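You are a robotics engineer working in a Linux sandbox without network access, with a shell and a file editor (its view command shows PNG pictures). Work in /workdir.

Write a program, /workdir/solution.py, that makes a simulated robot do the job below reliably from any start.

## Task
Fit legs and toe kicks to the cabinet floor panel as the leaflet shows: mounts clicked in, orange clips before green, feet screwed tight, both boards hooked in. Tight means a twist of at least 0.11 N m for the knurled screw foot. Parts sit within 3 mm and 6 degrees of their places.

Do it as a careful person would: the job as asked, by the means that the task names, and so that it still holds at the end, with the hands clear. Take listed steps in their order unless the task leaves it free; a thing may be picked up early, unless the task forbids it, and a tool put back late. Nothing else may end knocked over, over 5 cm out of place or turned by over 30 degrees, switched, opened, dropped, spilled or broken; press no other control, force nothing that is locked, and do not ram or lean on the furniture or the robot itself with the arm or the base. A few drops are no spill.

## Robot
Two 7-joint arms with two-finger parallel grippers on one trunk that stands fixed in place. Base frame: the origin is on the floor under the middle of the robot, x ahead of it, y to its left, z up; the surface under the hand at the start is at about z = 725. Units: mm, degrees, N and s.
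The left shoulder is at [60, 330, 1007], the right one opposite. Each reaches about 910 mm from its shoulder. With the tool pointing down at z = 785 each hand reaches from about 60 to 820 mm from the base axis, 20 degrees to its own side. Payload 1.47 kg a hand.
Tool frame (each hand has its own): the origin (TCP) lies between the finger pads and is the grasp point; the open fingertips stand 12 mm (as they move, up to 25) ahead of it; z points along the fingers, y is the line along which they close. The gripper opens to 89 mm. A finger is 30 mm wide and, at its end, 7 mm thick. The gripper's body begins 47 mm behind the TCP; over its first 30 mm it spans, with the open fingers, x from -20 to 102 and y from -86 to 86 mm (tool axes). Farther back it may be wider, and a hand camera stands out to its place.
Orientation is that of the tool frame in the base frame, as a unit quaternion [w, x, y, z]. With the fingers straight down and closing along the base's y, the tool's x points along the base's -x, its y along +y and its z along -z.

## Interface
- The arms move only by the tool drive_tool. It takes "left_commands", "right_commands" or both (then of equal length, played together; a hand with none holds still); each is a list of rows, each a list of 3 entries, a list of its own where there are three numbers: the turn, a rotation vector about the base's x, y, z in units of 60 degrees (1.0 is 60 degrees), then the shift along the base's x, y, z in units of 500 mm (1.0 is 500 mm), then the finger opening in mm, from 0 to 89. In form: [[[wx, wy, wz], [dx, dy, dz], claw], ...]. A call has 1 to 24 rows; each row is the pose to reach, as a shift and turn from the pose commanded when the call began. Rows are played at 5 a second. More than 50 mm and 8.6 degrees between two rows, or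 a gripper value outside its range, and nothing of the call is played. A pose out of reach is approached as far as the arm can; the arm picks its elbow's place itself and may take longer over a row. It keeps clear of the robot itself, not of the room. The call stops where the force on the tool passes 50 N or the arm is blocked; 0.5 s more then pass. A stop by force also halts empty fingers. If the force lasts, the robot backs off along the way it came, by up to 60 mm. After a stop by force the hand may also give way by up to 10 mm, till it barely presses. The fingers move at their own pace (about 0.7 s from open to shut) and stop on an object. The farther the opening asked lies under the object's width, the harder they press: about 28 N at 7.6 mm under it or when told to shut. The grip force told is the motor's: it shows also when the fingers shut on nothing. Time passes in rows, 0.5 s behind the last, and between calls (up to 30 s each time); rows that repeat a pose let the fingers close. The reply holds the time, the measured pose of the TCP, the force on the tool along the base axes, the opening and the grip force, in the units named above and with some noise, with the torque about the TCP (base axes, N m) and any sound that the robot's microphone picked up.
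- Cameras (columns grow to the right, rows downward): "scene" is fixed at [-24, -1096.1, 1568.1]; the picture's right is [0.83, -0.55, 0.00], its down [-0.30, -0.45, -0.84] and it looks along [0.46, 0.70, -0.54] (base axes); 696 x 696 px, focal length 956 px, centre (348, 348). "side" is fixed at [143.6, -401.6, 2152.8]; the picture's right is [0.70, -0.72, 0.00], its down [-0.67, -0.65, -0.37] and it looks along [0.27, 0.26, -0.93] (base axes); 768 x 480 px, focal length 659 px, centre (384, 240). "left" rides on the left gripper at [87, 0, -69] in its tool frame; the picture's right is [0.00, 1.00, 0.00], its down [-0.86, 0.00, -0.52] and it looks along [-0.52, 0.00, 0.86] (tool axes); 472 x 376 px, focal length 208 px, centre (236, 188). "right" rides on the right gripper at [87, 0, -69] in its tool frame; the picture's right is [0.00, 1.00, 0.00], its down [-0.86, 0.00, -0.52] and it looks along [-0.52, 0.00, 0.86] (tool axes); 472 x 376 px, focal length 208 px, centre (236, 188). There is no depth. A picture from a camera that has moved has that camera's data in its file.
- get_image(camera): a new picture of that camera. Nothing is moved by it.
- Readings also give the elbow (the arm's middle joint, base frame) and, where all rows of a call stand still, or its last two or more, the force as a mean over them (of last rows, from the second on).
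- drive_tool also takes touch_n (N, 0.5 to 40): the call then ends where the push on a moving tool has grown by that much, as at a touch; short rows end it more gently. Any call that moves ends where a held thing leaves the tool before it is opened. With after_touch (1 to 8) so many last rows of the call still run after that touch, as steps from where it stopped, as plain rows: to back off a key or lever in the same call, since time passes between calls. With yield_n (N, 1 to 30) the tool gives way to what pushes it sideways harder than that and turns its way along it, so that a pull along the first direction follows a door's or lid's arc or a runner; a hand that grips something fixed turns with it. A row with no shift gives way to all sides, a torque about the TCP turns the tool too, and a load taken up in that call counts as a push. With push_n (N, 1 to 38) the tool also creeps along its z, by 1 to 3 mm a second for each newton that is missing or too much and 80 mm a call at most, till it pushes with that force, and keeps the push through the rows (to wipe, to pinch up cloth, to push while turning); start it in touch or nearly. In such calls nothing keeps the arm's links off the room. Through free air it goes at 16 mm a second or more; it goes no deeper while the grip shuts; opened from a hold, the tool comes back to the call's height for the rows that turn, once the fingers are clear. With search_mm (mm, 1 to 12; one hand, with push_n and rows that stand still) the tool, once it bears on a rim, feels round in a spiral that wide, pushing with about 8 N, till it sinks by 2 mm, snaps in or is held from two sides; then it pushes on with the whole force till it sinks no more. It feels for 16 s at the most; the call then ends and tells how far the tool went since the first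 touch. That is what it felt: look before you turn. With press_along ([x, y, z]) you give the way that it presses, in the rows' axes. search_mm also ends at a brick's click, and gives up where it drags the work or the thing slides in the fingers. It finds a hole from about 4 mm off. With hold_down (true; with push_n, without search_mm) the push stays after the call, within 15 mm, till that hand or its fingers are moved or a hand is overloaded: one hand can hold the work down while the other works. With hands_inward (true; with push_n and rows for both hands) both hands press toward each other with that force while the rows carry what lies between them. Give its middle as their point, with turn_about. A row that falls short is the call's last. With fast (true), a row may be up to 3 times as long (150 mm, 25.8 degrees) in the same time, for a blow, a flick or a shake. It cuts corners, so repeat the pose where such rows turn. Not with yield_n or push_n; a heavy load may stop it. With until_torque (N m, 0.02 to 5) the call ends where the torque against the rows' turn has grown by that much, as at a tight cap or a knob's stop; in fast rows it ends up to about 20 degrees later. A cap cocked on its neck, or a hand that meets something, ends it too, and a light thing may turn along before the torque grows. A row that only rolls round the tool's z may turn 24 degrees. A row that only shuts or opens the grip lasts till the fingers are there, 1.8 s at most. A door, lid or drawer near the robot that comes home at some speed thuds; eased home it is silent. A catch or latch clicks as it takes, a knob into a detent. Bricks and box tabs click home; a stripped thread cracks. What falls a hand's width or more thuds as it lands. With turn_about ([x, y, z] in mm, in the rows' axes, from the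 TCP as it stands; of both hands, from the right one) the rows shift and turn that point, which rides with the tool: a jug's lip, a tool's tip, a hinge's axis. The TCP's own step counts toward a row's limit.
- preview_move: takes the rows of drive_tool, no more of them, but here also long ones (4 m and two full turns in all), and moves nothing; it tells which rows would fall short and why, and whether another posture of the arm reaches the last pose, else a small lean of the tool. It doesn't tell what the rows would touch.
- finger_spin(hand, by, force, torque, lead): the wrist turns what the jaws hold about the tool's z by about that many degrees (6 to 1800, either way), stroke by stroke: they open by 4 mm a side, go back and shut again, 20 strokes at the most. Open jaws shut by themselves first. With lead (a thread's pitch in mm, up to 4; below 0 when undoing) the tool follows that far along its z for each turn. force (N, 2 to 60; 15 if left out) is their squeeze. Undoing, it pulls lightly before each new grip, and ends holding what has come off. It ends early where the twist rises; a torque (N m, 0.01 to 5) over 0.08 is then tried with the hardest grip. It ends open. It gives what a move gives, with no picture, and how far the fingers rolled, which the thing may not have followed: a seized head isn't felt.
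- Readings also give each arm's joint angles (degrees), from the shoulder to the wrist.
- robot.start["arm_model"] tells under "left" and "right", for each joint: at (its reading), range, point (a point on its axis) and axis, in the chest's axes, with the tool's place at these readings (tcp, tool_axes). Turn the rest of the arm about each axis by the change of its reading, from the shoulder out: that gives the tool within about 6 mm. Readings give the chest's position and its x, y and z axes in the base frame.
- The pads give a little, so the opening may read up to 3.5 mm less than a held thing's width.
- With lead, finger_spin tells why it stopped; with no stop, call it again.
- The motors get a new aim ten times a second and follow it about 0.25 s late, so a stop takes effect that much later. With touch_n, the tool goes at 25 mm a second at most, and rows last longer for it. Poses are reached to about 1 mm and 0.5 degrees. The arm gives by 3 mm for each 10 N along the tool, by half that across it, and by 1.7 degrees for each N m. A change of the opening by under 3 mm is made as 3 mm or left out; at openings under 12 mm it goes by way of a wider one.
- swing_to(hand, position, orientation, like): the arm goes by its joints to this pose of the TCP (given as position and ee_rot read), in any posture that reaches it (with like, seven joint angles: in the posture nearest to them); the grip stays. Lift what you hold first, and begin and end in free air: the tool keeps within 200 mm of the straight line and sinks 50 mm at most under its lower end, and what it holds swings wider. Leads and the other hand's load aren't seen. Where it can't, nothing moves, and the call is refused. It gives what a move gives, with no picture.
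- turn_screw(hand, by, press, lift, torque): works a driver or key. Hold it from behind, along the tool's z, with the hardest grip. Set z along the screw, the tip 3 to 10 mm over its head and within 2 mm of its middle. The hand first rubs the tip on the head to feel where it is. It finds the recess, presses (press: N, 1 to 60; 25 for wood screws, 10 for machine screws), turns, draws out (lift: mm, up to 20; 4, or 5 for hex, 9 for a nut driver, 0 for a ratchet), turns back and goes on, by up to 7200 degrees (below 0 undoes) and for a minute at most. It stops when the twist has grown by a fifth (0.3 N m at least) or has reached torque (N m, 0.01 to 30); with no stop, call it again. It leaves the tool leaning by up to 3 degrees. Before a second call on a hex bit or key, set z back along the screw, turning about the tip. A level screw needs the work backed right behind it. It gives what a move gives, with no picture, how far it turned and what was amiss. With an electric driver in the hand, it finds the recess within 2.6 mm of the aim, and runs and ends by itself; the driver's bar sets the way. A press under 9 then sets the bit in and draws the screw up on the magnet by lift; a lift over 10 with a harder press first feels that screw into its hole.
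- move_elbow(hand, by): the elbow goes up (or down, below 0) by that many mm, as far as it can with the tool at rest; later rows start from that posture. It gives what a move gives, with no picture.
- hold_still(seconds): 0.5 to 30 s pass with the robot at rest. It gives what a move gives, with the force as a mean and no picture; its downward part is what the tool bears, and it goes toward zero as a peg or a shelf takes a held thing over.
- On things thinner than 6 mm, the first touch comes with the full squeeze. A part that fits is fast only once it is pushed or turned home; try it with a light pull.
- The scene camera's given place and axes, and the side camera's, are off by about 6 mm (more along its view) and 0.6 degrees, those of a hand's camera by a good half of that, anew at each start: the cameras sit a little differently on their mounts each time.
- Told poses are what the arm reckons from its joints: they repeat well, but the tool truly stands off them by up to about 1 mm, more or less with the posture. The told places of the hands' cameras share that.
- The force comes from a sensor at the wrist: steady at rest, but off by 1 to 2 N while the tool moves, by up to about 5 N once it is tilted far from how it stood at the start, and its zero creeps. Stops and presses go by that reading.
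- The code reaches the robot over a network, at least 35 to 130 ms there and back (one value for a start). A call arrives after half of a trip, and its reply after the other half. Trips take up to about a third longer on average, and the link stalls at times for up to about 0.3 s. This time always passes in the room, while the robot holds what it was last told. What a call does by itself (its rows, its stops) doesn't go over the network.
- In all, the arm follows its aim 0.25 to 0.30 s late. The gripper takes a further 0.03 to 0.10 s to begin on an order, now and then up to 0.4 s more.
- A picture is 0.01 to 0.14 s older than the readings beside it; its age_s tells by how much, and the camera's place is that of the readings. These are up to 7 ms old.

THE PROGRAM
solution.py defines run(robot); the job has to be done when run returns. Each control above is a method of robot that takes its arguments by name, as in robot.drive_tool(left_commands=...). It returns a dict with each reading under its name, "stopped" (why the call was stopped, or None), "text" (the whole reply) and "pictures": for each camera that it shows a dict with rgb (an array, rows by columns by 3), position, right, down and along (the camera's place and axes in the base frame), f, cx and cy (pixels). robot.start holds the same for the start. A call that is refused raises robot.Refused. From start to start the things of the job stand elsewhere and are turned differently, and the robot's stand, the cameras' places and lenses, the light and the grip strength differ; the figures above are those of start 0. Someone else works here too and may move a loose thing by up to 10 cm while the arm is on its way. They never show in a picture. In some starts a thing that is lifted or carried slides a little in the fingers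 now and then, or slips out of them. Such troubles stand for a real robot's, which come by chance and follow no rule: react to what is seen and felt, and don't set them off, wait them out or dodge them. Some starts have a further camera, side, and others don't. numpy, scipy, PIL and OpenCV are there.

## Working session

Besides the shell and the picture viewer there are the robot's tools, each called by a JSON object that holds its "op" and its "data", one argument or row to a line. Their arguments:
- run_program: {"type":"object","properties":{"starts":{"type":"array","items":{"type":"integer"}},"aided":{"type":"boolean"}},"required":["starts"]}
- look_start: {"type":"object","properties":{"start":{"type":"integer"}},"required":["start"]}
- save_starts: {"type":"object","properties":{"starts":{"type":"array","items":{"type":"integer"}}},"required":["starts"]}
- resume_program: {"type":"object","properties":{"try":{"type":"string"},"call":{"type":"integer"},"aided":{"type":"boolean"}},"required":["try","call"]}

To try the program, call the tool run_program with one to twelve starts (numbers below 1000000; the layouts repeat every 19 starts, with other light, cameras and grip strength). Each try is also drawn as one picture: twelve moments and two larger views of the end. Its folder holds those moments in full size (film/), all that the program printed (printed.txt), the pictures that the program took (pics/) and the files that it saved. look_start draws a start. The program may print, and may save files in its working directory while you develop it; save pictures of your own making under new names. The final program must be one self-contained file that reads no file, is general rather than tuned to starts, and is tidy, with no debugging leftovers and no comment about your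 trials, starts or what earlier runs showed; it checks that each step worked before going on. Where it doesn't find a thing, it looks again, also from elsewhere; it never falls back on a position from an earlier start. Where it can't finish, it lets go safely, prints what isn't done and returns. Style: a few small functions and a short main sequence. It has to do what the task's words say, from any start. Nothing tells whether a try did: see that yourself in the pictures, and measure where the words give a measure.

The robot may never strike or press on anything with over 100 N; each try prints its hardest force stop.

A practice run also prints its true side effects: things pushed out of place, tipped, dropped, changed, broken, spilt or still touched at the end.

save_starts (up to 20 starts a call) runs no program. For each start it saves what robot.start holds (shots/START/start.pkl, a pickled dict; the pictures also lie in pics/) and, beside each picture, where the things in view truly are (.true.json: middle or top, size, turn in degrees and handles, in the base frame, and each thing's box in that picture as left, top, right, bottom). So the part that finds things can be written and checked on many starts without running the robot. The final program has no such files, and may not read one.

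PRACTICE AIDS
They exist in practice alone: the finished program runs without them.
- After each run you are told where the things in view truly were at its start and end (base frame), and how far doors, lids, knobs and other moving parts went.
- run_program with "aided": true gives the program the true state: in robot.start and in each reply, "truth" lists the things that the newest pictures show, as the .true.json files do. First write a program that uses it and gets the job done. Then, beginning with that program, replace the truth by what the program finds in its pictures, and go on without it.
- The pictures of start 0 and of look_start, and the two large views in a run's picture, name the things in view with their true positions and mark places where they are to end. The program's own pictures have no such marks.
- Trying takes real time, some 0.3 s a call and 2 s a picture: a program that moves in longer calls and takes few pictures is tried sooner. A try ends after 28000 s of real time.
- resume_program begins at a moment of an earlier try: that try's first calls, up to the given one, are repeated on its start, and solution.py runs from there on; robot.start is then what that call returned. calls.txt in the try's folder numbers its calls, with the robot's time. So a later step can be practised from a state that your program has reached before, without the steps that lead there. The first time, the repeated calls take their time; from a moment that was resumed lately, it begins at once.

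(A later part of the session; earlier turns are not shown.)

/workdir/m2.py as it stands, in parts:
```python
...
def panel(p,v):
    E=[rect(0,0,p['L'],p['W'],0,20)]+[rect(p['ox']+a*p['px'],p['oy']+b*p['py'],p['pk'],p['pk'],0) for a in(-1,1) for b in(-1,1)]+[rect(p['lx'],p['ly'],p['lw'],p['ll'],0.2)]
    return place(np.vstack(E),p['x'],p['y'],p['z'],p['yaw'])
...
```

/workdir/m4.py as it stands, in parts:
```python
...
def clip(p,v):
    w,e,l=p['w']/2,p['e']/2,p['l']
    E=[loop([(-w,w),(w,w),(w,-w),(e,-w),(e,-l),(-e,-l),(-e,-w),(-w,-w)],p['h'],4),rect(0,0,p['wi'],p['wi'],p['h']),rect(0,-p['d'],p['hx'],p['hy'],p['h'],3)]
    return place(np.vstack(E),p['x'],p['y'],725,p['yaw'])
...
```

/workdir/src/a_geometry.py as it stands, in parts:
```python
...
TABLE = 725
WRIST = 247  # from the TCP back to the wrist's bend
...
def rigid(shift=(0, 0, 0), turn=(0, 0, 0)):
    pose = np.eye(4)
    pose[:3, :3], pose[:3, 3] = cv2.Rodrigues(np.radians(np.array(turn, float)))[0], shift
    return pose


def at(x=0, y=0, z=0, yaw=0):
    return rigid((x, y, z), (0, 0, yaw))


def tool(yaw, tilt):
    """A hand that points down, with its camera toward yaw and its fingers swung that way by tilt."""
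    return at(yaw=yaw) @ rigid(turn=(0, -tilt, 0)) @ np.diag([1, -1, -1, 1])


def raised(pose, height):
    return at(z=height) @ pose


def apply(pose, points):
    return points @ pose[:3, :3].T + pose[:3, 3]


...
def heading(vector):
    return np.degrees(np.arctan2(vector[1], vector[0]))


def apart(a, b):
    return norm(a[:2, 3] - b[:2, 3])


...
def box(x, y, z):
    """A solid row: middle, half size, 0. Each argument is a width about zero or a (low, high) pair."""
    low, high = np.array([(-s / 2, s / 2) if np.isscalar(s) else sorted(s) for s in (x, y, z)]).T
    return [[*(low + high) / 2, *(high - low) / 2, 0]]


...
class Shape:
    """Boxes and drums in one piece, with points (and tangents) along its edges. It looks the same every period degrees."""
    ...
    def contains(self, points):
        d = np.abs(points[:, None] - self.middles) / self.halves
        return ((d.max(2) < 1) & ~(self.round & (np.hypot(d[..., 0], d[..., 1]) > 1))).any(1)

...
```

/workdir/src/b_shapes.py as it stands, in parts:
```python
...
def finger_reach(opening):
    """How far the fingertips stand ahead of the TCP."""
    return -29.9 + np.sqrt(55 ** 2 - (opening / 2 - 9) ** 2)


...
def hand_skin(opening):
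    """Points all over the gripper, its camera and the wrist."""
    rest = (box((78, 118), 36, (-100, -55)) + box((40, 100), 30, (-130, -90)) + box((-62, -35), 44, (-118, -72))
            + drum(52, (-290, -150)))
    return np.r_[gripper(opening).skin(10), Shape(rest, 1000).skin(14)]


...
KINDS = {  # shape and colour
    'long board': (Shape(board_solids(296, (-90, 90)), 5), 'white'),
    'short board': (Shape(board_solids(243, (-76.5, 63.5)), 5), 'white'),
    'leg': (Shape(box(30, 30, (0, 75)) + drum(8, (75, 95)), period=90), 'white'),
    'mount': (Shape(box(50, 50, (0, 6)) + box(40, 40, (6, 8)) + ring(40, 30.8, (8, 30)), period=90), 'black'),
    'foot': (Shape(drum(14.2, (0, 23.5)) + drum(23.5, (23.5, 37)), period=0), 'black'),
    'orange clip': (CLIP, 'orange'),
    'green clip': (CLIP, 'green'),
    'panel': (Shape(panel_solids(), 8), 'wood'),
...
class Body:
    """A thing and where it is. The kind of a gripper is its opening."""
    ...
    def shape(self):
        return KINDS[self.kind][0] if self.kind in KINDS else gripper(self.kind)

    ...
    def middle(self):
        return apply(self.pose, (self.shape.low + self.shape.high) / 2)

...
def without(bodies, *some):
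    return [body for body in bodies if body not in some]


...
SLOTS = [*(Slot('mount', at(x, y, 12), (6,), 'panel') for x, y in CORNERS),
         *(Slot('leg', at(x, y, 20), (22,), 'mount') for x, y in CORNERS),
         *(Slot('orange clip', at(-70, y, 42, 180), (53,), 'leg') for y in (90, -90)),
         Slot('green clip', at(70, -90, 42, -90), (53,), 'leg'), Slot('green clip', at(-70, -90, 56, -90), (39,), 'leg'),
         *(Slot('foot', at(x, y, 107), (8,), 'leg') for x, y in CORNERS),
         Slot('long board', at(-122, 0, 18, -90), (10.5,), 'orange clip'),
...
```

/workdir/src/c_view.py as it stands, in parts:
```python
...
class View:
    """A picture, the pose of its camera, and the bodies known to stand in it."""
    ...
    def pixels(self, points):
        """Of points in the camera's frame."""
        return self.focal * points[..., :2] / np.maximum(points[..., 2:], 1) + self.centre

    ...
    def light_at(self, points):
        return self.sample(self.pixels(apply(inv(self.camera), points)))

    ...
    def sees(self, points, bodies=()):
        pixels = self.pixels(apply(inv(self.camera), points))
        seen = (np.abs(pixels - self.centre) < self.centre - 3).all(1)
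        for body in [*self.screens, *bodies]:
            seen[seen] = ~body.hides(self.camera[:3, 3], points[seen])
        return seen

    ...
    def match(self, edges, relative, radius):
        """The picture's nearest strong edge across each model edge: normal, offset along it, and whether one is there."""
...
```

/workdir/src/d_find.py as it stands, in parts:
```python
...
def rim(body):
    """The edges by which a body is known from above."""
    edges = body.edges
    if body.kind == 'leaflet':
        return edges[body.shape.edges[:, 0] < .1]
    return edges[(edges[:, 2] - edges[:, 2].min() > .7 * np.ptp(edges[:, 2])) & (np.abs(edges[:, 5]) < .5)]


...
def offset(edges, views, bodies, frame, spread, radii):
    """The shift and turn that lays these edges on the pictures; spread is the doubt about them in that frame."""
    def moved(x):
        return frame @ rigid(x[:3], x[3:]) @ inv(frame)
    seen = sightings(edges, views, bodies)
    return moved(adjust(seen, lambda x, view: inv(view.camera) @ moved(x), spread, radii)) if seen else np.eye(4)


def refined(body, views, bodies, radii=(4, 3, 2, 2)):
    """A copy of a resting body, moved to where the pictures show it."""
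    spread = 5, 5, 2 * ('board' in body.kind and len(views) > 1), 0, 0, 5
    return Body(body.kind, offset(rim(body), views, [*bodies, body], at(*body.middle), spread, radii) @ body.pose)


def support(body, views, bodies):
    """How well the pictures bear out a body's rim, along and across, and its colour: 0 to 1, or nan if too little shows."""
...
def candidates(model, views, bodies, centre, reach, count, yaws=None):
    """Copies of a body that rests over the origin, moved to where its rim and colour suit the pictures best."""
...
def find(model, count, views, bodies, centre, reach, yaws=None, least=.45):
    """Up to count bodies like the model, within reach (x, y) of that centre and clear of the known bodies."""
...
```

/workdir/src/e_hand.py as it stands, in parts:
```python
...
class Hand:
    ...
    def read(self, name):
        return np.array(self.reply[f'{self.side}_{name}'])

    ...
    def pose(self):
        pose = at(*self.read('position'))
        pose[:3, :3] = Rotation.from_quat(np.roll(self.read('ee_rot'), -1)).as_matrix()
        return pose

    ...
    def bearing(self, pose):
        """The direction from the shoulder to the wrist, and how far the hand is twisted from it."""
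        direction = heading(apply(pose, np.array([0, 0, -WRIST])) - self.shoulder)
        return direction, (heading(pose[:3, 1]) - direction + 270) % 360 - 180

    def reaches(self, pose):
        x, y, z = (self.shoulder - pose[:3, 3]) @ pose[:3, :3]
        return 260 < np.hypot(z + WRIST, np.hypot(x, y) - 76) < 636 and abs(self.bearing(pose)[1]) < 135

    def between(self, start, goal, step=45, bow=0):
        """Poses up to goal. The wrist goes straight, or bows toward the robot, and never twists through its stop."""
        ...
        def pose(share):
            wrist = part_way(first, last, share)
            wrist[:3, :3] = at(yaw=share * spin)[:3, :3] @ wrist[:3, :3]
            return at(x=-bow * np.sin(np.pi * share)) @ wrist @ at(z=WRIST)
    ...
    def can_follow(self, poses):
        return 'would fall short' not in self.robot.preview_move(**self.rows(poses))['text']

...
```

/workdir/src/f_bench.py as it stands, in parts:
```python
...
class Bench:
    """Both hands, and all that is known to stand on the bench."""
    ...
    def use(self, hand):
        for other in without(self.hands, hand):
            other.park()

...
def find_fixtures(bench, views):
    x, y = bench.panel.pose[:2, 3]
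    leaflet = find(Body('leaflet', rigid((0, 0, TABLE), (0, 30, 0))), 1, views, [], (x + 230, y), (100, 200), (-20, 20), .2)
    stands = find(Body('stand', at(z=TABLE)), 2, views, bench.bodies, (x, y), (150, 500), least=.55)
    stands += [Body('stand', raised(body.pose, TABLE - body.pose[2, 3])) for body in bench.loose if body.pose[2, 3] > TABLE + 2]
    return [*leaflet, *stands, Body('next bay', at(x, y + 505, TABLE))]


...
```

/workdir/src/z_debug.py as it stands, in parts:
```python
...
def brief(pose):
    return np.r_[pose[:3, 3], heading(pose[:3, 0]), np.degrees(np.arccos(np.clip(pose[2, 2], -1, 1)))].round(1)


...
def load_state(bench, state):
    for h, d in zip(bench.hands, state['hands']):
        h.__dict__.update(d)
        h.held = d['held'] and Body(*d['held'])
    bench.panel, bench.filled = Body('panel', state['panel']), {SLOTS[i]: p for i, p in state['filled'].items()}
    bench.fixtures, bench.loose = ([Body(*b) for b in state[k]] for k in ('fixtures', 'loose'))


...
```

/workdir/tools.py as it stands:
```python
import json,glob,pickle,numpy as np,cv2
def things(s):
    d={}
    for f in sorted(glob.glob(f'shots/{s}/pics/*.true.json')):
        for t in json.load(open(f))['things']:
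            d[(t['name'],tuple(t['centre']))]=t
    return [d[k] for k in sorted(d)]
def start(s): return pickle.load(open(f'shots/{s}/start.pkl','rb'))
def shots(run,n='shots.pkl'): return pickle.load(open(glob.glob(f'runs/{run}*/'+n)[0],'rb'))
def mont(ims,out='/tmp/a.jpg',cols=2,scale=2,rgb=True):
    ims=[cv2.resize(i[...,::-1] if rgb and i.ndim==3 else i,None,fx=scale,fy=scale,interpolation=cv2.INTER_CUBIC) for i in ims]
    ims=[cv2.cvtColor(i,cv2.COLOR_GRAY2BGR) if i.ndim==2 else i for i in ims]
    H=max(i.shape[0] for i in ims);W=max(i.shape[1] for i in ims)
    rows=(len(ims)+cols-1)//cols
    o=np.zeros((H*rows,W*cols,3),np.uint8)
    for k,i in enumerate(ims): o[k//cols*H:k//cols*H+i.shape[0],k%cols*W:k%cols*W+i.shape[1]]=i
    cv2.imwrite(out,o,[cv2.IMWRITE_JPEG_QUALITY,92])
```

```bash
cd /workdir; cat > dev.py <<'E'
import glob,time,re,sys
from tools import *
for f in sorted(glob.glob('/workdir/src/*.py')): exec(compile(open(f).read(),f,'exec'))
def log(*a):
    if VERBOSE[0]: print(*a)
VERBOSE=[0]
def save(*a,**k):pass
def save_state(*a):pass
class FakeRobot:
    start=start(0);Refused=Exception
def bench_of(path):
    b=Bench(FakeRobot);load_state(b,pickle.load(open(path,'rb')));return b
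def views_of(path):
    d=pickle.load(open(path,'rb'));out=[]
    for r in d['views']:
        v=View.__new__(View);v.rgb=r['rgb'];v.light=(r['rgb'].astype('f4')/255)**2.2+.002;v.focal,v.centre,v.camera,v.grey=r['focal'],r['centre'],r['camera'],r['grey'];v.screens=[Body(*b) for b in r['screens']];v.side=r['side'];out.append(v)
    return out,d
def overlay(v,items,zoom=True,size=400):
    U=[v.pixels(apply(inv(v.camera),P[:,:3])) for P,c in items]
    if zoom:
        u=U[0] if len(U[0]) else np.array([[0,0],[400,400.]]);c=(u.max(0)+u.min(0))/2;h=max((u.max(0)-u.min(0)).max()/2*1.4,20);k=size/2/h;W=H=size
    else: c=v.centre;k=size/400;W,H=int(v.rgb.shape[1]*k),int(v.rgb.shape[0]*k)
    A=np.array([[k,0,W/2-k*c[0]],[0,k,H/2-k*c[1]]]);w=cv2.warpAffine((255*(v.rgb/255)**.7).astype('u1'),A,(W,H),flags=cv2.INTER_CUBIC)
    for u,(P,col) in zip(U,items):
        for q in u:
            if np.abs(q).max()<2000: cv2.circle(w,tuple((((q-c)*k+[W/2,H/2])*16).astype(int)),16,col,-1,cv2.LINE_AA,4)
    return w
E
cat > s1.py <<'E'
from dev import *
for r in sorted(glob.glob('runs/01[45]_*')):
    s=int(r.split('start')[1]);b=bench_of(sorted(glob.glob(r+'/state*'))[0]);T=things(s%19)
    err=[min(norm(x.middle[:2]-t['centre'][:2]) for x in b.loose) for t in T]
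    o=''
    for l in open(r+'/log.txt'):
        m=re.match(r'.*find (.*) (\[.*)',l)
        if m:
            L=eval(m[2]);n={'leg':4,'mount':4,'foot':4,'orange clip':2,'green clip':2}.get(m[1],1)
            o+=f" {m[1][:3]} {L[n-1][0]:.2f}/{L[n][0]:.2f}".replace('0.','.')
    P=b.panel.pose[:2,3]
    print(s,f'{max(err):.1f}',o,[tuple((f.pose[:2,3]-P).round().astype(int)) for f in b.fixtures[:-1]])
E
python3 s1.py
```

```text
38 1.8  pan .38/.26 lon .88/.51 sho .84/.47 leg .83/.23 mou .83/.48 foo .55/.52 ora .96/.68 gre .93/.70 lea .47/.42 sta .48/.46 [(226, -44)]
40 1.7  pan .66/.34 lon .88/.53 sho .88/.43 leg .74/.27 mou .86/.33 foo .64/.50 ora .95/.73 gre .95/.79 lea .51/.49 sta .81/.49 [(199, 12)]
39 2.5  pan .60/.14 lon .87/.43 sho .85/.40 leg .68/.26 mou .82/.27 foo .56/.37 ora .97/.75 gre .85/.66 lea .50/.40 sta .89/.67 [(214, 3), (-1, 386), (21, -371)]
41 3.1  pan .58/.24 lon .74/.44 sho .80/.41 leg .57/.21 mou .75/.27 foo .59/.31 ora .95/.71 gre .97/.70 lea .27/.26 sta .20/.19 [(225, 33), (-6, 390), (-33, -389)]
42 2.1  pan .46/.24 lon .79/.57 sho .77/.36 leg .76/.24 mou .78/.29 foo .63/.24 ora .93/.71 gre .88/.64 lea .45/.29 sta .91/.91 [(225, 12), (0, 386), (0, -386)]
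43 1.4  pan .37/.27 lon .79/.58 sho .78/.51 leg .80/.23 mou .90/.33 foo .71/.40 ora .98/.76 gre .97/.79 lea .57/.49 sta .75/.29 [(222, -69), (0, -385), (0, 385)]
44 1.2  pan .62/.26 lon .88/.59 sho .72/.53 leg .82/.25 mou .89/.29 foo .61/.38 ora .97/.75 gre .97/.76 lea .44/.43 sta .37/.23 [(223, -31), (-31, 431), (4, -393)]
45 1.3  pan .54/.21 lon .78/.54 sho .83/.54 leg .87/.26 mou .87/.29 foo .67/.38 ora .94/.76 gre .94/.81 lea .54/.38 sta .80/.67 [(221, -18), (0, -386), (122, 390)]
46 1.6  pan .56/.25 lon .78/.57 sho .70/.54 leg .85/.27 mou .89/.35 foo .58/.46 ora .96/.71 gre .98/.75 lea .24/.17 sta .81/.58 [(233, 30), (1, -385), (-40, 422)]
47 1.7  pan .78/.33 lon .87/.45 sho .82/.51 leg .78/.37 mou .82/.42 foo .52/.48 ora .96/.77 gre .87/.85 lea .51/.37 sta .26/.24 [(229, 41), (6, 383), (120, -414)]
48 1.7  pan .51/.26 lon .78/.49 sho .85/.49 leg .82/.24 mou .79/.32 foo .63/.32 ora .98/.72 gre .96/.71 lea .35/.29 sta .19/.19 [(229, -40), (-45, 430), (-13, -378)]
49 1.6  pan .43/.31 lon .87/.55 sho .88/.64 leg .81/.27 mou .89/.30 foo .66/.36 ora .86/.71 gre .97/.75 lea .53/.48 sta .25/.18 [(229, -72), (86, 401), (30, -396)]
50 2.3  pan .60/.32 lon .88/.55 sho .84/.61 leg .81/.23 mou .86/.35 foo .61/.38 ora .89/.74 gre .92/.72 lea .44/.36 sta .79/.33 [(224, 8), (0, 385), (39, -373)]
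51 1.8  pan .68/.18 lon .86/.47 sho .78/.42 leg .91/.28 mou .83/.27 foo .66/.36 ora .96/.70 gre .93/.70 lea .47/.41 sta .55/.25 [(227, -148), (0, 385), (7, -386)]
```

```bash
cd /workdir; cat > t8.py <<'E'
from dev import *
ims=[]
for r in sorted(glob.glob('runs/01[45]_*')):
    b=bench_of(sorted(glob.glob(r+'/state*'))[0]);V,_=views_of(glob.glob(r+'/survey*')[0]);L=b.fixtures[0].pose
    Z,Y=np.meshgrid(np.arange(260,-40,-2.),np.arange(290,-290,-2.),indexing='ij');G=apply(L,np.dstack([Y*0,Y,Z]));o=np.zeros(G.shape,'u1')
    for v,m in((V[9],Y>0),(V[15],Y<=0)):
        im=(v.light_at(G)**.45*255).clip(0,255).astype('u1');im[~v.sees(G.reshape(-1,3)).reshape(Y.shape)]=0;o[m]=im[m]
    cv2.rectangle(o,(38,-5),(252,130),(255,0,0));cv2.putText(o,r[-2:],(130,145),0,.5,(255,255,0));ims.append(o)
mont(ims,cols=4,scale=1.3)
E
python3 t8.py
```

```text
(no output)
```

View /tmp/a.jpg

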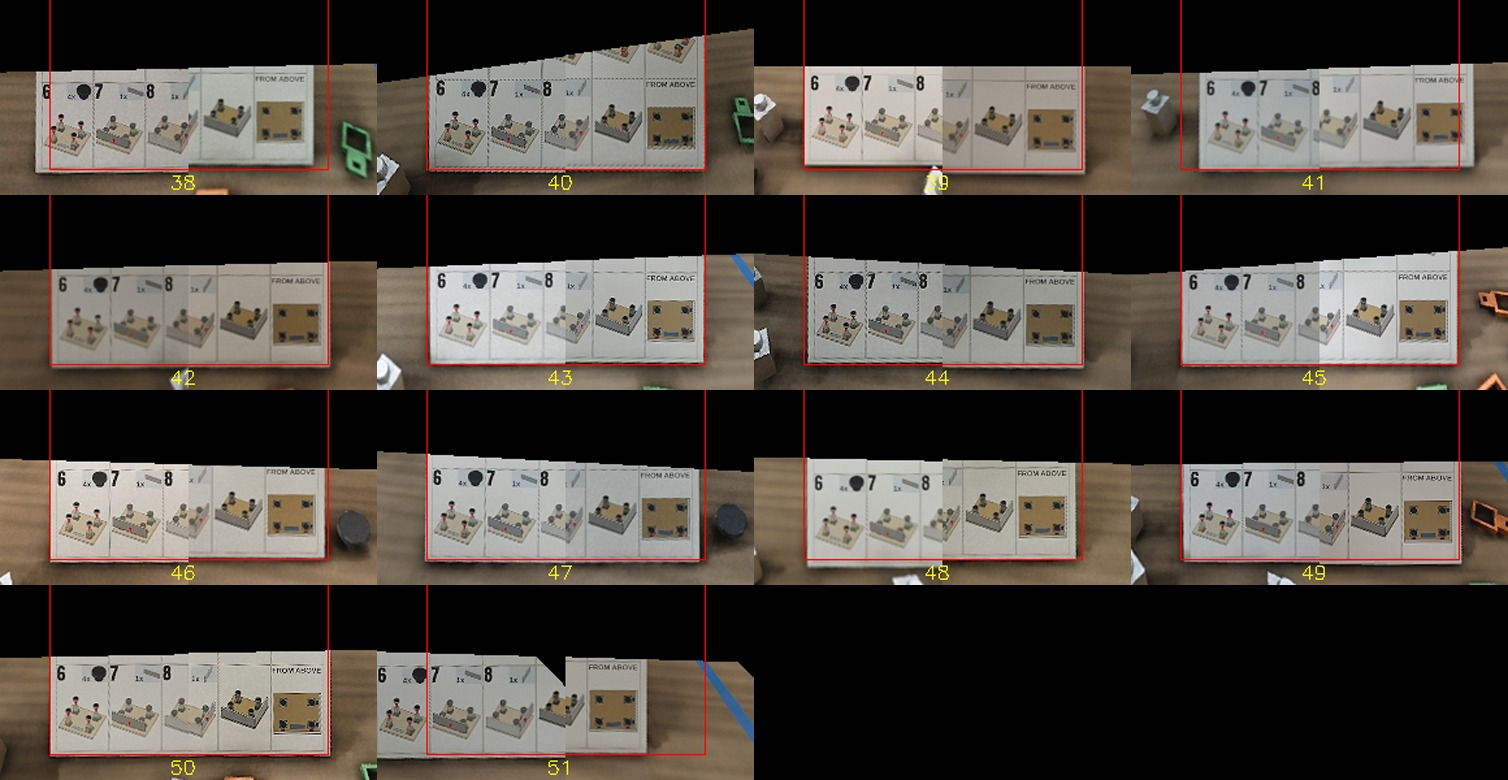

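```bash
cd /workdir; cat > t9.py <<'E'
from dev import *
for r in sorted(glob.glob('runs/01[45]_*')):
    b=bench_of(sorted(glob.glob(r+'/state*'))[0]);V,_=views_of(glob.glob(r+'/survey*')[0]);x,y=b.panel.pose[:2,3]
    o=''
    for c in candidates(Body('leaflet', rigid((0, 0, TABLE), (0, 30, 0))),V,[],(x+230,y),(100,200),1,(-20,20)):
        o+=f" {(c.pose[:2,3]-[x,y]).round()} {heading(c.pose[:,0]):.1f}"
        for sp in((5,5,0,0,0,5),(5,5,0,0,2,5)):
            T=offset(rim(c),V,b.loose,at(*c.pose[:3,3],heading(c.pose[:,0])),sp,(4,3,2,2))@c.pose;d=Body('leaflet',T);s=support(d,V,b.loose)
            o+=f" -> {(T[:2,3]-[x,y]).round()} {brief(T)[3:]} {d.dbg}"
    print(r[-2:],(b.fixtures[0].pose[:2,3]-[x,y]).round(),o)
E
python3 t9.py
```

```text
38 [226. -44.]  [226. -20.] -1.8 -> [224. -20.] [-1.6 30. ] [2.41 0.72 0.53 0.45] -> [224. -20.] [-1.6 30. ] [2.39 0.73 0.54 0.45]
40 [199.  12.]  [198.  12.] -9.6 -> [200.  13.] [-10.2  30. ] [2.99 0.78 0.38 0.78] -> [200.  13.] [-10.2  29.5] [2.99 0.77 0.39 0.8 ]
39 [214.   3.]  [214.   4.] -0.5 -> [215.   2.] [-1.2 30. ] [2.28 0.49 0.56 0.31] -> [216.   2.] [-1.3 29.4] [2.28 0.48 0.52 0.36]
41 [225.  33.]  [226.   8.] -1.8 -> [224.   4.] [-2.3 30. ] [2.23 0.53 0.55 0.47] -> [224.   4.] [-2.2 30.1] [2.23 0.51 0.53 0.5 ]
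42 [225.  12.]  [222.   8.] -1.8 -> [223.  10.] [-1.6 30. ] [2.23 0.81 0.47 0.16] -> [223.  10.] [-1.6 29.7] [2.23 0.81 0.47 0.15]
43 [222. -69.]  [226. -72.] -3.1 -> [225. -73.] [-2.7 30. ] [2.41 0.71 0.51 0.67] -> [225. -73.] [-2.7 29.9] [2.41 0.71 0.49 0.68]
44 [223. -31.]  [222. -32.] 3.4 -> [222. -33.] [ 4. 30.] [2.35 0.32 0.57 0.59] -> [222. -32.] [ 3.7 29. ] [2.32 0.24 0.46 0.57]
45 [221. -18.]  [222. -20.] -4.4 -> [222. -21.] [-5.2 30. ] [2.38 0.78 0.56 0.53] -> [222. -21.] [-5.2 29.5] [2.38 0.83 0.54 0.52]
46 [233.  30.]  [234.  28.] 2.1 -> [233.  27.] [ 3.1 30. ] [2.19 0.56 0.48 0.34] -> [233.  27.] [ 3.  29.6] [2.19 0.52 0.46 0.35]
47 [229.  41.]  [226.  40.] 3.4 -> [226.  40.] [ 3.8 30. ] [2.34 0.69 0.24 0.45] -> [226.  40.] [ 3.8 30. ] [2.34 0.7  0.24 0.45]
48 [229. -40.]  [226. -44.] 2.1 -> [226. -46.] [ 2. 30.] [2.18 0.56 0.58 0.46] -> [227. -46.] [ 2.  29.8] [2.18 0.55 0.56 0.46]
49 [229. -72.]  [226. -72.] -0.5 -> [228. -74.] [-0.7 30. ] [2.22 0.72 0.32 0.8 ] -> [228. -73.] [-0.7 29. ] [2.22 0.75 0.38 0.76]
50 [224.   8.]  [226.   8.] -1.8 -> [223.   6.] [-1.5 30. ] [2.28 0.52 0.53 0.52] -> [223.   6.] [-1.5 29.6] [2.28 0.52 0.63 0.52]
51 [ 227. -148.]  [226. -60.] 2.1 -> [226. -58.] [ 1.8 30. ] [2.36 0.69 0.55 0.66] -> [226. -58.] [ 1.8 29.5] [2.35 0.68 0.54 0.67]
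```

```bash
cd /workdir; python3 - <<'E'
s=open('src/f_bench.py').read()
s=s.replace('''    leaflet = find(Body('leaflet', rigid((0, 0, TABLE), (0, 30, 0))), 1, views, [], (x + 230, y), (100, 200), (-20, 20), .2)
''','''    leaflet = next(candidates(Body('leaflet', rigid((0, 0, TABLE), (0, 30, 0))), views, [], (x + 230, y), (130, 200), 1, (-20, 20)))
''').replace("[*leaflet, *stands,","[refined(leaflet, views, bench.loose), *stands,")
open('src/f_bench.py','w').write(s)
open('src/g_plan.py','w').write('''

# ---------------------------------------------------------------- planning

class Relief:
    """The height of these bodies over a millimetre grid, each grown by a margin."""

    def __init__(self, bodies, margin):
        points, self.heights = np.vstack([body.skin(2) for body in bodies]), np.full((1100, 1700), TABLE, 'f4')
        np.maximum.at(self.heights, self.cells(points), (points[:, 2] + margin - 2).astype('f4'))
        self.heights = cv2.dilate(self.heights, cv2.getStructuringElement(cv2.MORPH_ELLIPSE, (2 * margin + 1,) * 2))

    def cells(self, points):
        return tuple(np.clip(points[:, :2] + [-149.5, 850.5], 0, np.subtract(self.heights.shape, 1)).astype(int).T)

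    def clear(self, pose, points):
        """Whether the points can come straight down to that pose."""
        points = apply(pose, points)
        return (points[:, 2] > self.heights[self.cells(points)] - .01).all()


@dataclass(eq=False)
class Grasp:
    """The TCP's pose in a part's frame. Only a firm grasp serves for fitting the part."""
    pose: np.ndarray
    width: float
    tilt: float
    cost: float
    firm: bool

    @property
    def opening(self):
        return int(self.width) + 10


CLIP_GRIPS = [((0, 180), 40, 0, (3, 14), 0), ((0, 180), 40, 0, (6, 14), .5),
              ((90, 270), 64.6, 12.3, (3, 14), 1), ((90, 270), 64.6, 12.3, (6, 14), 1.5)]
GRIPS = {  # the hand's yaws, the width, x of the middle, the heights between which the pads bear, and the cost
    'mount': [(range(0, 360, 90), 40, 0, (8.5, 30), 0)],
    'leg': [(range(0, 360, 90), 30, 0, (50, 75), 0), (range(0, 360, 30), 16, 0, (77.5, 95), 3)],
    'orange clip': CLIP_GRIPS,
    'green clip': CLIP_GRIPS,
    'foot': [(range(0, 360, 30), 47, 0, (21, 37), 0)],
    'long board': [((0, 180), 12, 0, (76, 100), 0)],
    'short board': [((0, 180), 12, 0, (76, 100), 0)],
}


def grasp_pose(yaw, tilt, width, middle, heights):
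    """The pose at which the pads reach down to the lower height and bear evenly about the part's middle."""
    pad = apply(tool(0, tilt), Shape(box(30, 1, np.array([-22, 0]) + finger_reach(width)), 1000).skin(1))
    lift = heights[0] - pad[:, 2].min()
    return at(middle, yaw=yaw) @ at(-pad[pad[:, 2] + lift < heights[1], 0].mean(), 0, lift) @ tool(0, tilt)


@cache
def grasps(kind):
    found = []
    for (yaws, width, middle, heights, cost), tilt in itertools.product(GRIPS[kind], range(-20, 61, 10)):
        first = grasp_pose(0, tilt, width, 0, heights)
        for yaw in yaws:
            grasp = Grasp(at(middle, yaw=yaw) @ first, width, tilt, cost + abs(tilt) / (40 if tilt > 0 else 10), cost < 3)
            if not KINDS[kind][0].contains(apply(grasp.pose, hand_skin(grasp.opening))).any():
                found.append(grasp)
    return found


def strain(hand, pose, opening, lift, reliefs):
    """What it costs to take the hand down to this pose from that much higher; infinite if it cannot be done."""
    if not (hand.reaches(pose) and hand.reaches(raised(pose, lift)) and reliefs[0].clear(pose, hand_skin(opening))):
        return np.inf
    return (hand.bearing(pose)[1] / 130) ** 2 + 2 * (not reliefs[1].clear(pose, hand_skin(opening)))


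def holds(bench, pose, choices, reliefs):
    """The cost of each (hand, grasp) that can hold a part at this pose."""
    lift = bench.ceiling - pose[2, 3]
    costs = {(hand, grasp): strain(hand, pose @ grasp.pose, grasp.opening, lift, reliefs) for hand, grasp in choices}
    return {choice: cost for choice, cost in costs.items() if cost < np.inf}


def reliefs_of(bodies):
    return Relief(bodies, 3), Relief(bodies, 8)


@dataclass(eq=False)
class Move:
    """A part carried to a goal: into its slot, with that turn about the seat, or else onto the table."""
    cost: float
    hand: Hand
    grasp: Grasp
    part: Body
    goal: np.ndarray
    turn: object = None


def spots(bench, kind, bodies):
    """Free places on the table, beside the panel, for a part of this kind."""
    relief, (x0, y0) = Relief(bodies, 22), bench.panel.pose[:2, 3]
    poses = [at(x0 + x, y0 + side * y, TABLE, yaw) for x in range(-130, 100, 55) for y in range(215, 400, 45)
             for side in (1, -1) for yaw in range(0, KINDS[kind][0].period or 1, 45)]
    skin = KINDS[kind][0].skin(12)
    return [pose for pose in poses if relief.clear(pose, skin) and apply(pose, skin)[:, 0].min() > x0 - 175]


def pickups(bench, part, bodies):
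    choices = itertools.product(bench.hands, grasps(part.kind))
    return {choice: cost + choice[1].cost for choice, cost in holds(bench, part.pose, choices, reliefs_of(without(bodies, part))).items()}


def cheapest(costs, count):
    return dict(sorted(costs.items(), key=lambda item: item[1])[:count])


def set_downs(bench, part, picks, onward=None):
    """Moves of a part to the table; with onward (costs by hand and grasp), only to where one of these can take it up."""
    bodies = without(bench.bodies, part)
    reliefs, moves = reliefs_of(bodies), []
    for spot in spots(bench, part.kind, bodies):
        later = [cost + onward[choice] for choice, cost in holds(bench, spot, onward, reliefs).items()] if onward else [0]
        if later:
            moves += [Move(4 + picks[choice] + cost + min(later) + apart(spot, part.pose) / 500, *choice, part, spot)
                      for choice, cost in holds(bench, spot, cheapest(picks, 12), reliefs).items()]
    return moves


def fittings(bench, slot):
    """For each (hand, grasp) that can fill the slot, its cost and its turn about the seat."""
    choices = [(hand, grasp) for hand in bench.hands for grasp in grasps(slot.kind) if grasp.firm]
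    reliefs, found, period = reliefs_of(bench.bodies), {}, KINDS[slot.kind][0].period or 30
    for turn in range(0, 360, period):
        for choice, cost in holds(bench, bench.panel.pose @ slot.seat @ at(yaw=turn), choices, reliefs).items():
            found[choice] = min(found.get(choice, (np.inf, 0)), (cost + (choice[1].tilt / 16) ** 2, turn))
    return found


def clearings(bench, parts):
    """Moves that take away a neighbour which keeps the hands from one of these parts."""
    return [move for part in parts for other in without(bench.loose, part)
            if apart(part.pose, other.pose) < 220 and pickups(bench, part, without(bench.bodies, other))
            for move in set_downs(bench, other, pickups(bench, other, bench.bodies)) if apart(move.goal, part.pose) > 220]


def plan(bench, slot):
    """The moves that bring a part into this slot or nearer to it, best first."""
    parts, fits = [part for part in bench.loose if part.kind == slot.kind], fittings(bench, slot)
    picks = {part: pickups(bench, part, bench.bodies) for part in parts}
    moves = [Move(cost + fits[choice][0], *choice, part, bench.panel.pose @ slot.seat @ at(yaw=fits[choice][1]), fits[choice][1])
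             for part in parts for choice, cost in picks[part].items() if choice in fits]
    if fits and all(move.cost > 8 for move in moves):
        onward = cheapest({choice: cost + choice[1].cost for choice, (cost, _) in fits.items()}, 24)
        moves += [move for part in parts if picks[part] for move in set_downs(bench, part, picks[part], onward)]
    return sorted(moves or clearings(bench, parts), key=lambda move: move.cost)


def aloft(bench, pose, points):
    """That pose, raised or lowered till the lowest of its points just clears everything."""
    return raised(pose, bench.ceiling - apply(pose, points)[:, 2].min())


def route(bench, hand, start, goal, points):
    """Poses that lead from one raised pose to another, round the leaflet if need be."""
    relief = Relief(bench.fixtures, 8)
    paths = [hand.between(start, goal, bow=bow) for bow in (0, 50, 100, 160)]
    return min(paths, key=lambda path: sum(not relief.clear(pose, points) for pose in path))


def feasible(bench, move):
    """Asks the robot whether the arm can do the whole move."""
    hand, take, leave = move.hand, move.part.pose @ move.grasp.pose, move.goal @ move.grasp.pose
    over_take, over_leave = (raised(pose @ move.grasp.pose, bench.ceiling - pose[2, 3]) for pose in (move.part.pose, move.goal))
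    first, second = hand.between(hand.aim, over_take), hand.between(over_take, over_leave)
    bench.use(hand)
    return hand.can_follow([*first[:-1:4], over_take, take, over_take, *second[:-1:4], over_leave, leave][-24:])
''')
E
cat > p1.py <<'E'
from dev import *
runs=sorted(glob.glob('runs/01[45]_*'))[int(sys.argv[1])::2]
for r in runs:
    b=bench_of(sorted(glob.glob(r+'/state*'))[0]);V,_=views_of(glob.glob(r+'/survey*')[0]);b.fixtures=find_fixtures(b,V);o='';t0=time.time()
    for slot in SLOTS:
        o+=' |' if SLOTS.index(slot) in(4,8,12,16) else ''
        for k in range(5):
            M=plan(b,slot)
            if not M: o+=' NONE';b.loose.remove([p for p in b.loose if p.kind==slot.kind][0]);b.filled[slot]=slot.seat;break
            m=M[0];o+=f" {m.hand.side[0].upper()}{m.grasp.tilt}"+('s' if not m.grasp.firm else 'w' if m.grasp.width>60 else '')+(f"({m.cost:.0f})" if m.cost>5 else '')
            if m.turn is None: m.part.pose=m.goal;o+='>' if m.part.kind==slot.kind else 'X>'
            else: b.loose.remove(m.part);b.filled[slot]=raised(slot.seat,-12*(slot.kind=='foot'));break
    print(int(r[-2:])%19,o,round(time.time()-t0))
E
python3 p1.py 0 > /tmp/o1 & python3 p1.py 1 >/tmp/o2; wait; cat /tmp/o1 /tmp/o2
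```

```text
0  L0 R0 L0 L20 | L0 L30 L10 L0 | R0 R10w(7) R0 R20 | R10 R0 R0 R0 | L0 R0 21
1  R10 R0 L-10 L0X> L30(9) | R10 R20 R20 L40(7) | R0 R0 R0 R-10w | R0 R0 R0 R10 | L0 R0 25
4  R0 R0 L0 L10 | R0 R20 L10 R20 | R0 R20w(6) R0 R20w | R0 R0 R0 R0 | L-10 R0(5)> R0 20
6  L0 R0 L0 L0 | L0 R0 L20 L50(6)> R0 | R20 R20 R20 R0 | R0 R0 R0 R0 | L-10 R0 21
8  L0 R10 L0 L10 | L10 R20 L10 L10 | R0 R0 R0 R20w | L0 R0 R0 R60(8)> R0 | L0 R0 20
10  L0 R0 L0 R20 | L0 R0 R20 L30 | R0 R0 R20 R50w(9)> R0 | R0 R0 R0 R10 | L-10 R0 22
12  L0 L20 L0 L50(9)> L0 | L0 R30 L20 L20s(8)> L0 | R-10 R20w(8) R0 R10 | L10 R0 R0 R0 | L0 R0 16
2  L20 R10 L0 L20 | L20 L30(6)> R10 L50(8)> L0 L40s(9)> R10 | R0 R20 R30(6) R30(6) | L20 R10 R0 R10 | L0 R0 25
3  L0 R0 L0 L0X> L20 | L0 R0 R20 L40(7) | R0 R20 R0 R0 | L0 R0 R0 R20 | R10 R0 22
5  L0 R0 L0 L0 | L0 L30 L0 L20 | R0 R10w(5) R0 R0w | L0 R0 R0 R0 | L0 R0 18
7  L0 R0 L0 L10 | L0 L30 L0 L30 | R0 R30w(10) R20 R10 | R10 R0 R0 R0 | L0 R0 21
9  L10 R0 L0 R40(7)> R0 | R10 R40(7) L0 L20 | R0 R20 R20 R20(5) | R10 R0 R0 NONE | L0 R20 19
11  L0 R0 L0 L0 | L0 L30 L20 L40(7) | R20w(6) NONE R0 R0w | R10 R0 R0 R0 | L0 R0 21
13  L0 R0 L0 L10 | L10 R30 L0 L50(6)> L0 | R0 R-10w(5) R20 R0 | L0 R10 R0 R0 | L0 R0 16
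```

```bash
cd /workdir; cat > p2.py <<'E'
from dev import *
def why(b,part):
    bodies=without(b.bodies,part);R={x:Relief([x],3) for x in bodies if norm(x.middle[:2]-part.middle[:2])<400}
    for h in b.hands:
      for g in grasps(part.kind):
        p=part.pose@g.pose
        if h.reaches(p):
            print(h.side,g.tilt,g.width,round(h.bearing(p)[1]),h.reaches(raised(p,b.ceiling-725)),[(x.kind,*x.middle[:2].round()) for x,r in R.items() if not r.clear(p,hand_skin(g.opening))])
for r,kind,xy,n in(('runs/015_start47','foot',(931,-318),15),('runs/015_start49','orange clip',(874,-411),9)):
    b=bench_of(sorted(glob.glob(r+'/state*'))[0]);V,_=views_of(glob.glob(r+'/survey*')[0]);b.fixtures=find_fixtures(b,V)
    part=min(b.loose,key=lambda p:norm(p.middle[:2]-xy));done={s.kind for s in SLOTS[:n]}
    b.loose=[p for p in b.loose if p.kind not in done or p is part];b.filled={s:s.seat for s in SLOTS[:n]}
    print(kind,brief(part.pose),b.ceiling);why(b,part)
E
python3 p2.py
```

```text
foot [ 929.5 -317.8  725.    -0.     0. ] 891.0
right 60 47 -1 True [('leaflet', 946.0, -54.0)]
orange clip [ 880.1 -400.8  725.  -119.9    0. ] 862.0
right 40 64.6 -30 True [('leaflet', 897.0, -125.0)]
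right 50 64.6 -31 True [('leaflet', 897.0, -125.0)]
right 60 64.6 -32 True [('leaflet', 897.0, -125.0), ('green clip', 757.0, -351.0)]
right 40 64.6 -30 True [('leaflet', 897.0, -125.0)]
right 50 64.6 -31 True [('leaflet', 897.0, -125.0)]
right 60 64.6 -32 True [('leaflet', 897.0, -125.0), ('green clip', 757.0, -351.0)]
```

```bash
cd /workdir; python3 - <<'E'
s=open('src/e_hand.py').read()
s=s.replace('''    def reaches(self, pose):
        x, y, z = (self.shoulder - pose[:3, 3]) @ pose[:3, :3]
        return 260 < np.hypot(z + WRIST, np.hypot(x, y) - 76) < 636 and abs(self.bearing(pose)[1]) < 135
''','''    def stretch(self, pose):
        """The distance that upper arm and forearm have to span."""
        x, y, z = (self.shoulder - pose[:3, 3]) @ pose[:3, :3]
        return np.hypot(z + WRIST, np.hypot(x, y) - 76)

    def reaches(self, pose, limit=630):
        return 260 < self.stretch(pose) < limit and abs(self.bearing(pose)[1]) < 135
''')
open('src/e_hand.py','w').write(s)
s=open('src/g_plan.py').read()
a=s.index('CLIP_GRIPS');b=s.index('def grasp_pose')
s=s[:a]+'''CLIP_GRIPS = [((0, 180), 40, (0, 0), (3, 14), 0), ((0, 180), 40, (0, 0), (6, 14), .5),
              ((90, 270), 64.6, (12.3, 0), (3, 14), 1), ((90, 270), 64.6, (12.3, 0), (6, 14), 1.5),
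              ((45, 225), 56.6, (-3, -3), (3, 14), 5), ((135, 315), 56.6, (-3, 3), (3, 14), 5)]
GRIPS = {  # the hand's yaws, the width, the middle, the heights between which the pads bear, and the cost
    'mount': [(range(0, 360, 90), 40, (0, 0), (8.5, 30), 0), (range(45, 360, 90), 56.6, (0, 0), (8.5, 30), 5)],
    'leg': [(range(0, 360, 90), 30, (0, 0), (50, 75), 0), (range(0, 360, 15), 16, (0, 0), (77.5, 95), 3)],
    'orange clip': CLIP_GRIPS,
    'green clip': CLIP_GRIPS,
    'foot': [(range(0, 360, 15), 47, (0, 0), (21, 37), 0)],
    'long board': [((0, 180), 12, (0, 0), (76, 100), 0)],
    'short board': [((0, 180), 12, (0, 0), (76, 100), 0)],
}


'''+s[b:]
s=s.replace("def grasp_pose(yaw, tilt, width, middle, heights):","def grasp_pose(tilt, width, heights):").replace("about the part's middle","about the z axis")
s=s.replace("return at(middle, yaw=yaw) @ at(-pad","return at(-pad").replace("grasp_pose(0, tilt, width, 0, heights)","grasp_pose(tilt, width, heights)").replace("at(middle, yaw=yaw) @ first","at(*middle, yaw=yaw) @ first")
s=s.replace('''    if not (hand.reaches(pose) and hand.reaches(raised(pose, lift)) and reliefs[0].clear(pose, hand_skin(opening))):
        return np.inf
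    return (hand.bearing(pose)[1] / 130) ** 2 + 2 * (not reliefs[1].clear(pose, hand_skin(opening)))''','''    stretch = max(hand.stretch(pose), hand.stretch(raised(pose, lift)))
    if stretch > 645 or not hand.reaches(pose, 645) or not reliefs[0].clear(pose, hand_skin(opening)):
        return np.inf
    return (hand.bearing(pose)[1] / 130) ** 2 + max(0, stretch - 625) / 6 + 2 * (not reliefs[1].clear(pose, hand_skin(opening)))''')
open('src/g_plan.py','w').write(s)
E
python3 p1.py 0 > /tmp/o1 & python3 p1.py 1 >/tmp/o2; wait; cat /tmp/o1 /tmp/o2; python3 p2.py
```

```text
0  L0 R0 L0 L20 | L0 L20 L10 L0 | R0 R20(6) R0 R20(7) | R10 R0 R0 R0 | L0 R0 25
1  L10 R0 L-10 L0X> L30(9) | L10 R20 R20 L30(7) | R0 R0 R0 R-10w | R0 R0 R0 R10 | L0 R0 25
4  R0 R0 L0 L10 | R0 R20 L10 R20 | R0 R20w(6) R20 R20w | R0 R0 R0 R0 | L-10 R0(5)> R0 24
6  R0 R0 L0 L10 | R0 L30(7) L20 L50(6)> R0 | R20 R20 R20 R0 | R0 R0 R0 R0 | L-10 R0 22
8  L0 R10 L0 L10 | L10 R20 L10 L10 | R0 R0 R0 R20w | L0 R0 R0 R60(6)> R0 | L0 R0 22
10  R0 R10 L0 R20 | R0 R20 L0 L20 | R0 R0 R20 R50w(9)> R0 | R0 R0 R0 R10 | L-10 R0 25
12  L0 L20 L0 L30(9) | L0 L20 L10 L20s(8)> L0 | R-10 R20w(8) R0 R10 | L10 R0 R0 R0 | L0 R0 21
2  L20 R10 L0 L20 | L20 L30(7)> R10 L50(8)> L0 L40s(9)> R10 | R0 R20 R20w(6) R30(7) | L20 R10 R0 R0 | L0 R0 29
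3  R0 R20 L0 L0X> L20 | R0 R20 L10 L40(7) | R0 R20 R0 R0 | R0 R0 R0 R20 | R10 R0 24
5  L0 R0 L0 L0 | L0 L30 L0 L20 | R0 R10w(5) R0 R0w | L0 R0 R0 R0 | L0 R0 22
7  L0 R0 L0 L10 | L0 L20 L0 L30 | R0 R30w(10) R20 R10 | R10 R0 R0 R0 | L0 R0 23
9  R10 R0 L0 R40(7)> R0 | R20 R30(6) L0 L20 | R0 R20 R20 R20(5) | R10 R0 R0 R60(10)> R0 | L0 R20 21
11  L0 R0 L0 L0 | L0 L20 L30 L30(7) | R20w(6) NONE R0 R0w(6) | R10 R0 R0 R0 | L0 R0 23
13  L10 R10 L0 L10 | L10 L30 L0 L60(6)> L0 | R0 R-10w(5) R20 R0 | L10 R10 R0 R0 | L0 R0 20
foot [ 929.5 -317.8  725.    -0.     0. ] 891.0
orange clip [ 880.1 -400.8  725.  -119.9    0. ] 862.0
right 40 64.6 -30 True [('leaflet', 897.0, -125.0)]
right 50 64.6 -31 True [('leaflet', 897.0, -125.0)]
right 60 64.6 -32 True [('leaflet', 897.0, -125.0), ('green clip', 757.0, -351.0)]
right 40 64.6 -30 True [('leaflet', 897.0, -125.0)]
right 50 64.6 -31 True [('leaflet', 897.0, -125.0)]
right 60 64.6 -32 True [('leaflet', 897.0, -125.0), ('green clip', 757.0, -351.0)]
right 40 56.6 25 True [('leaflet', 897.0, -125.0)]
right 50 56.6 26 True [('leaflet', 897.0, -125.0), ('short board', 617.0, -439.0)]
right 60 56.6 27 True [('short board', 617.0, -439.0)]
```

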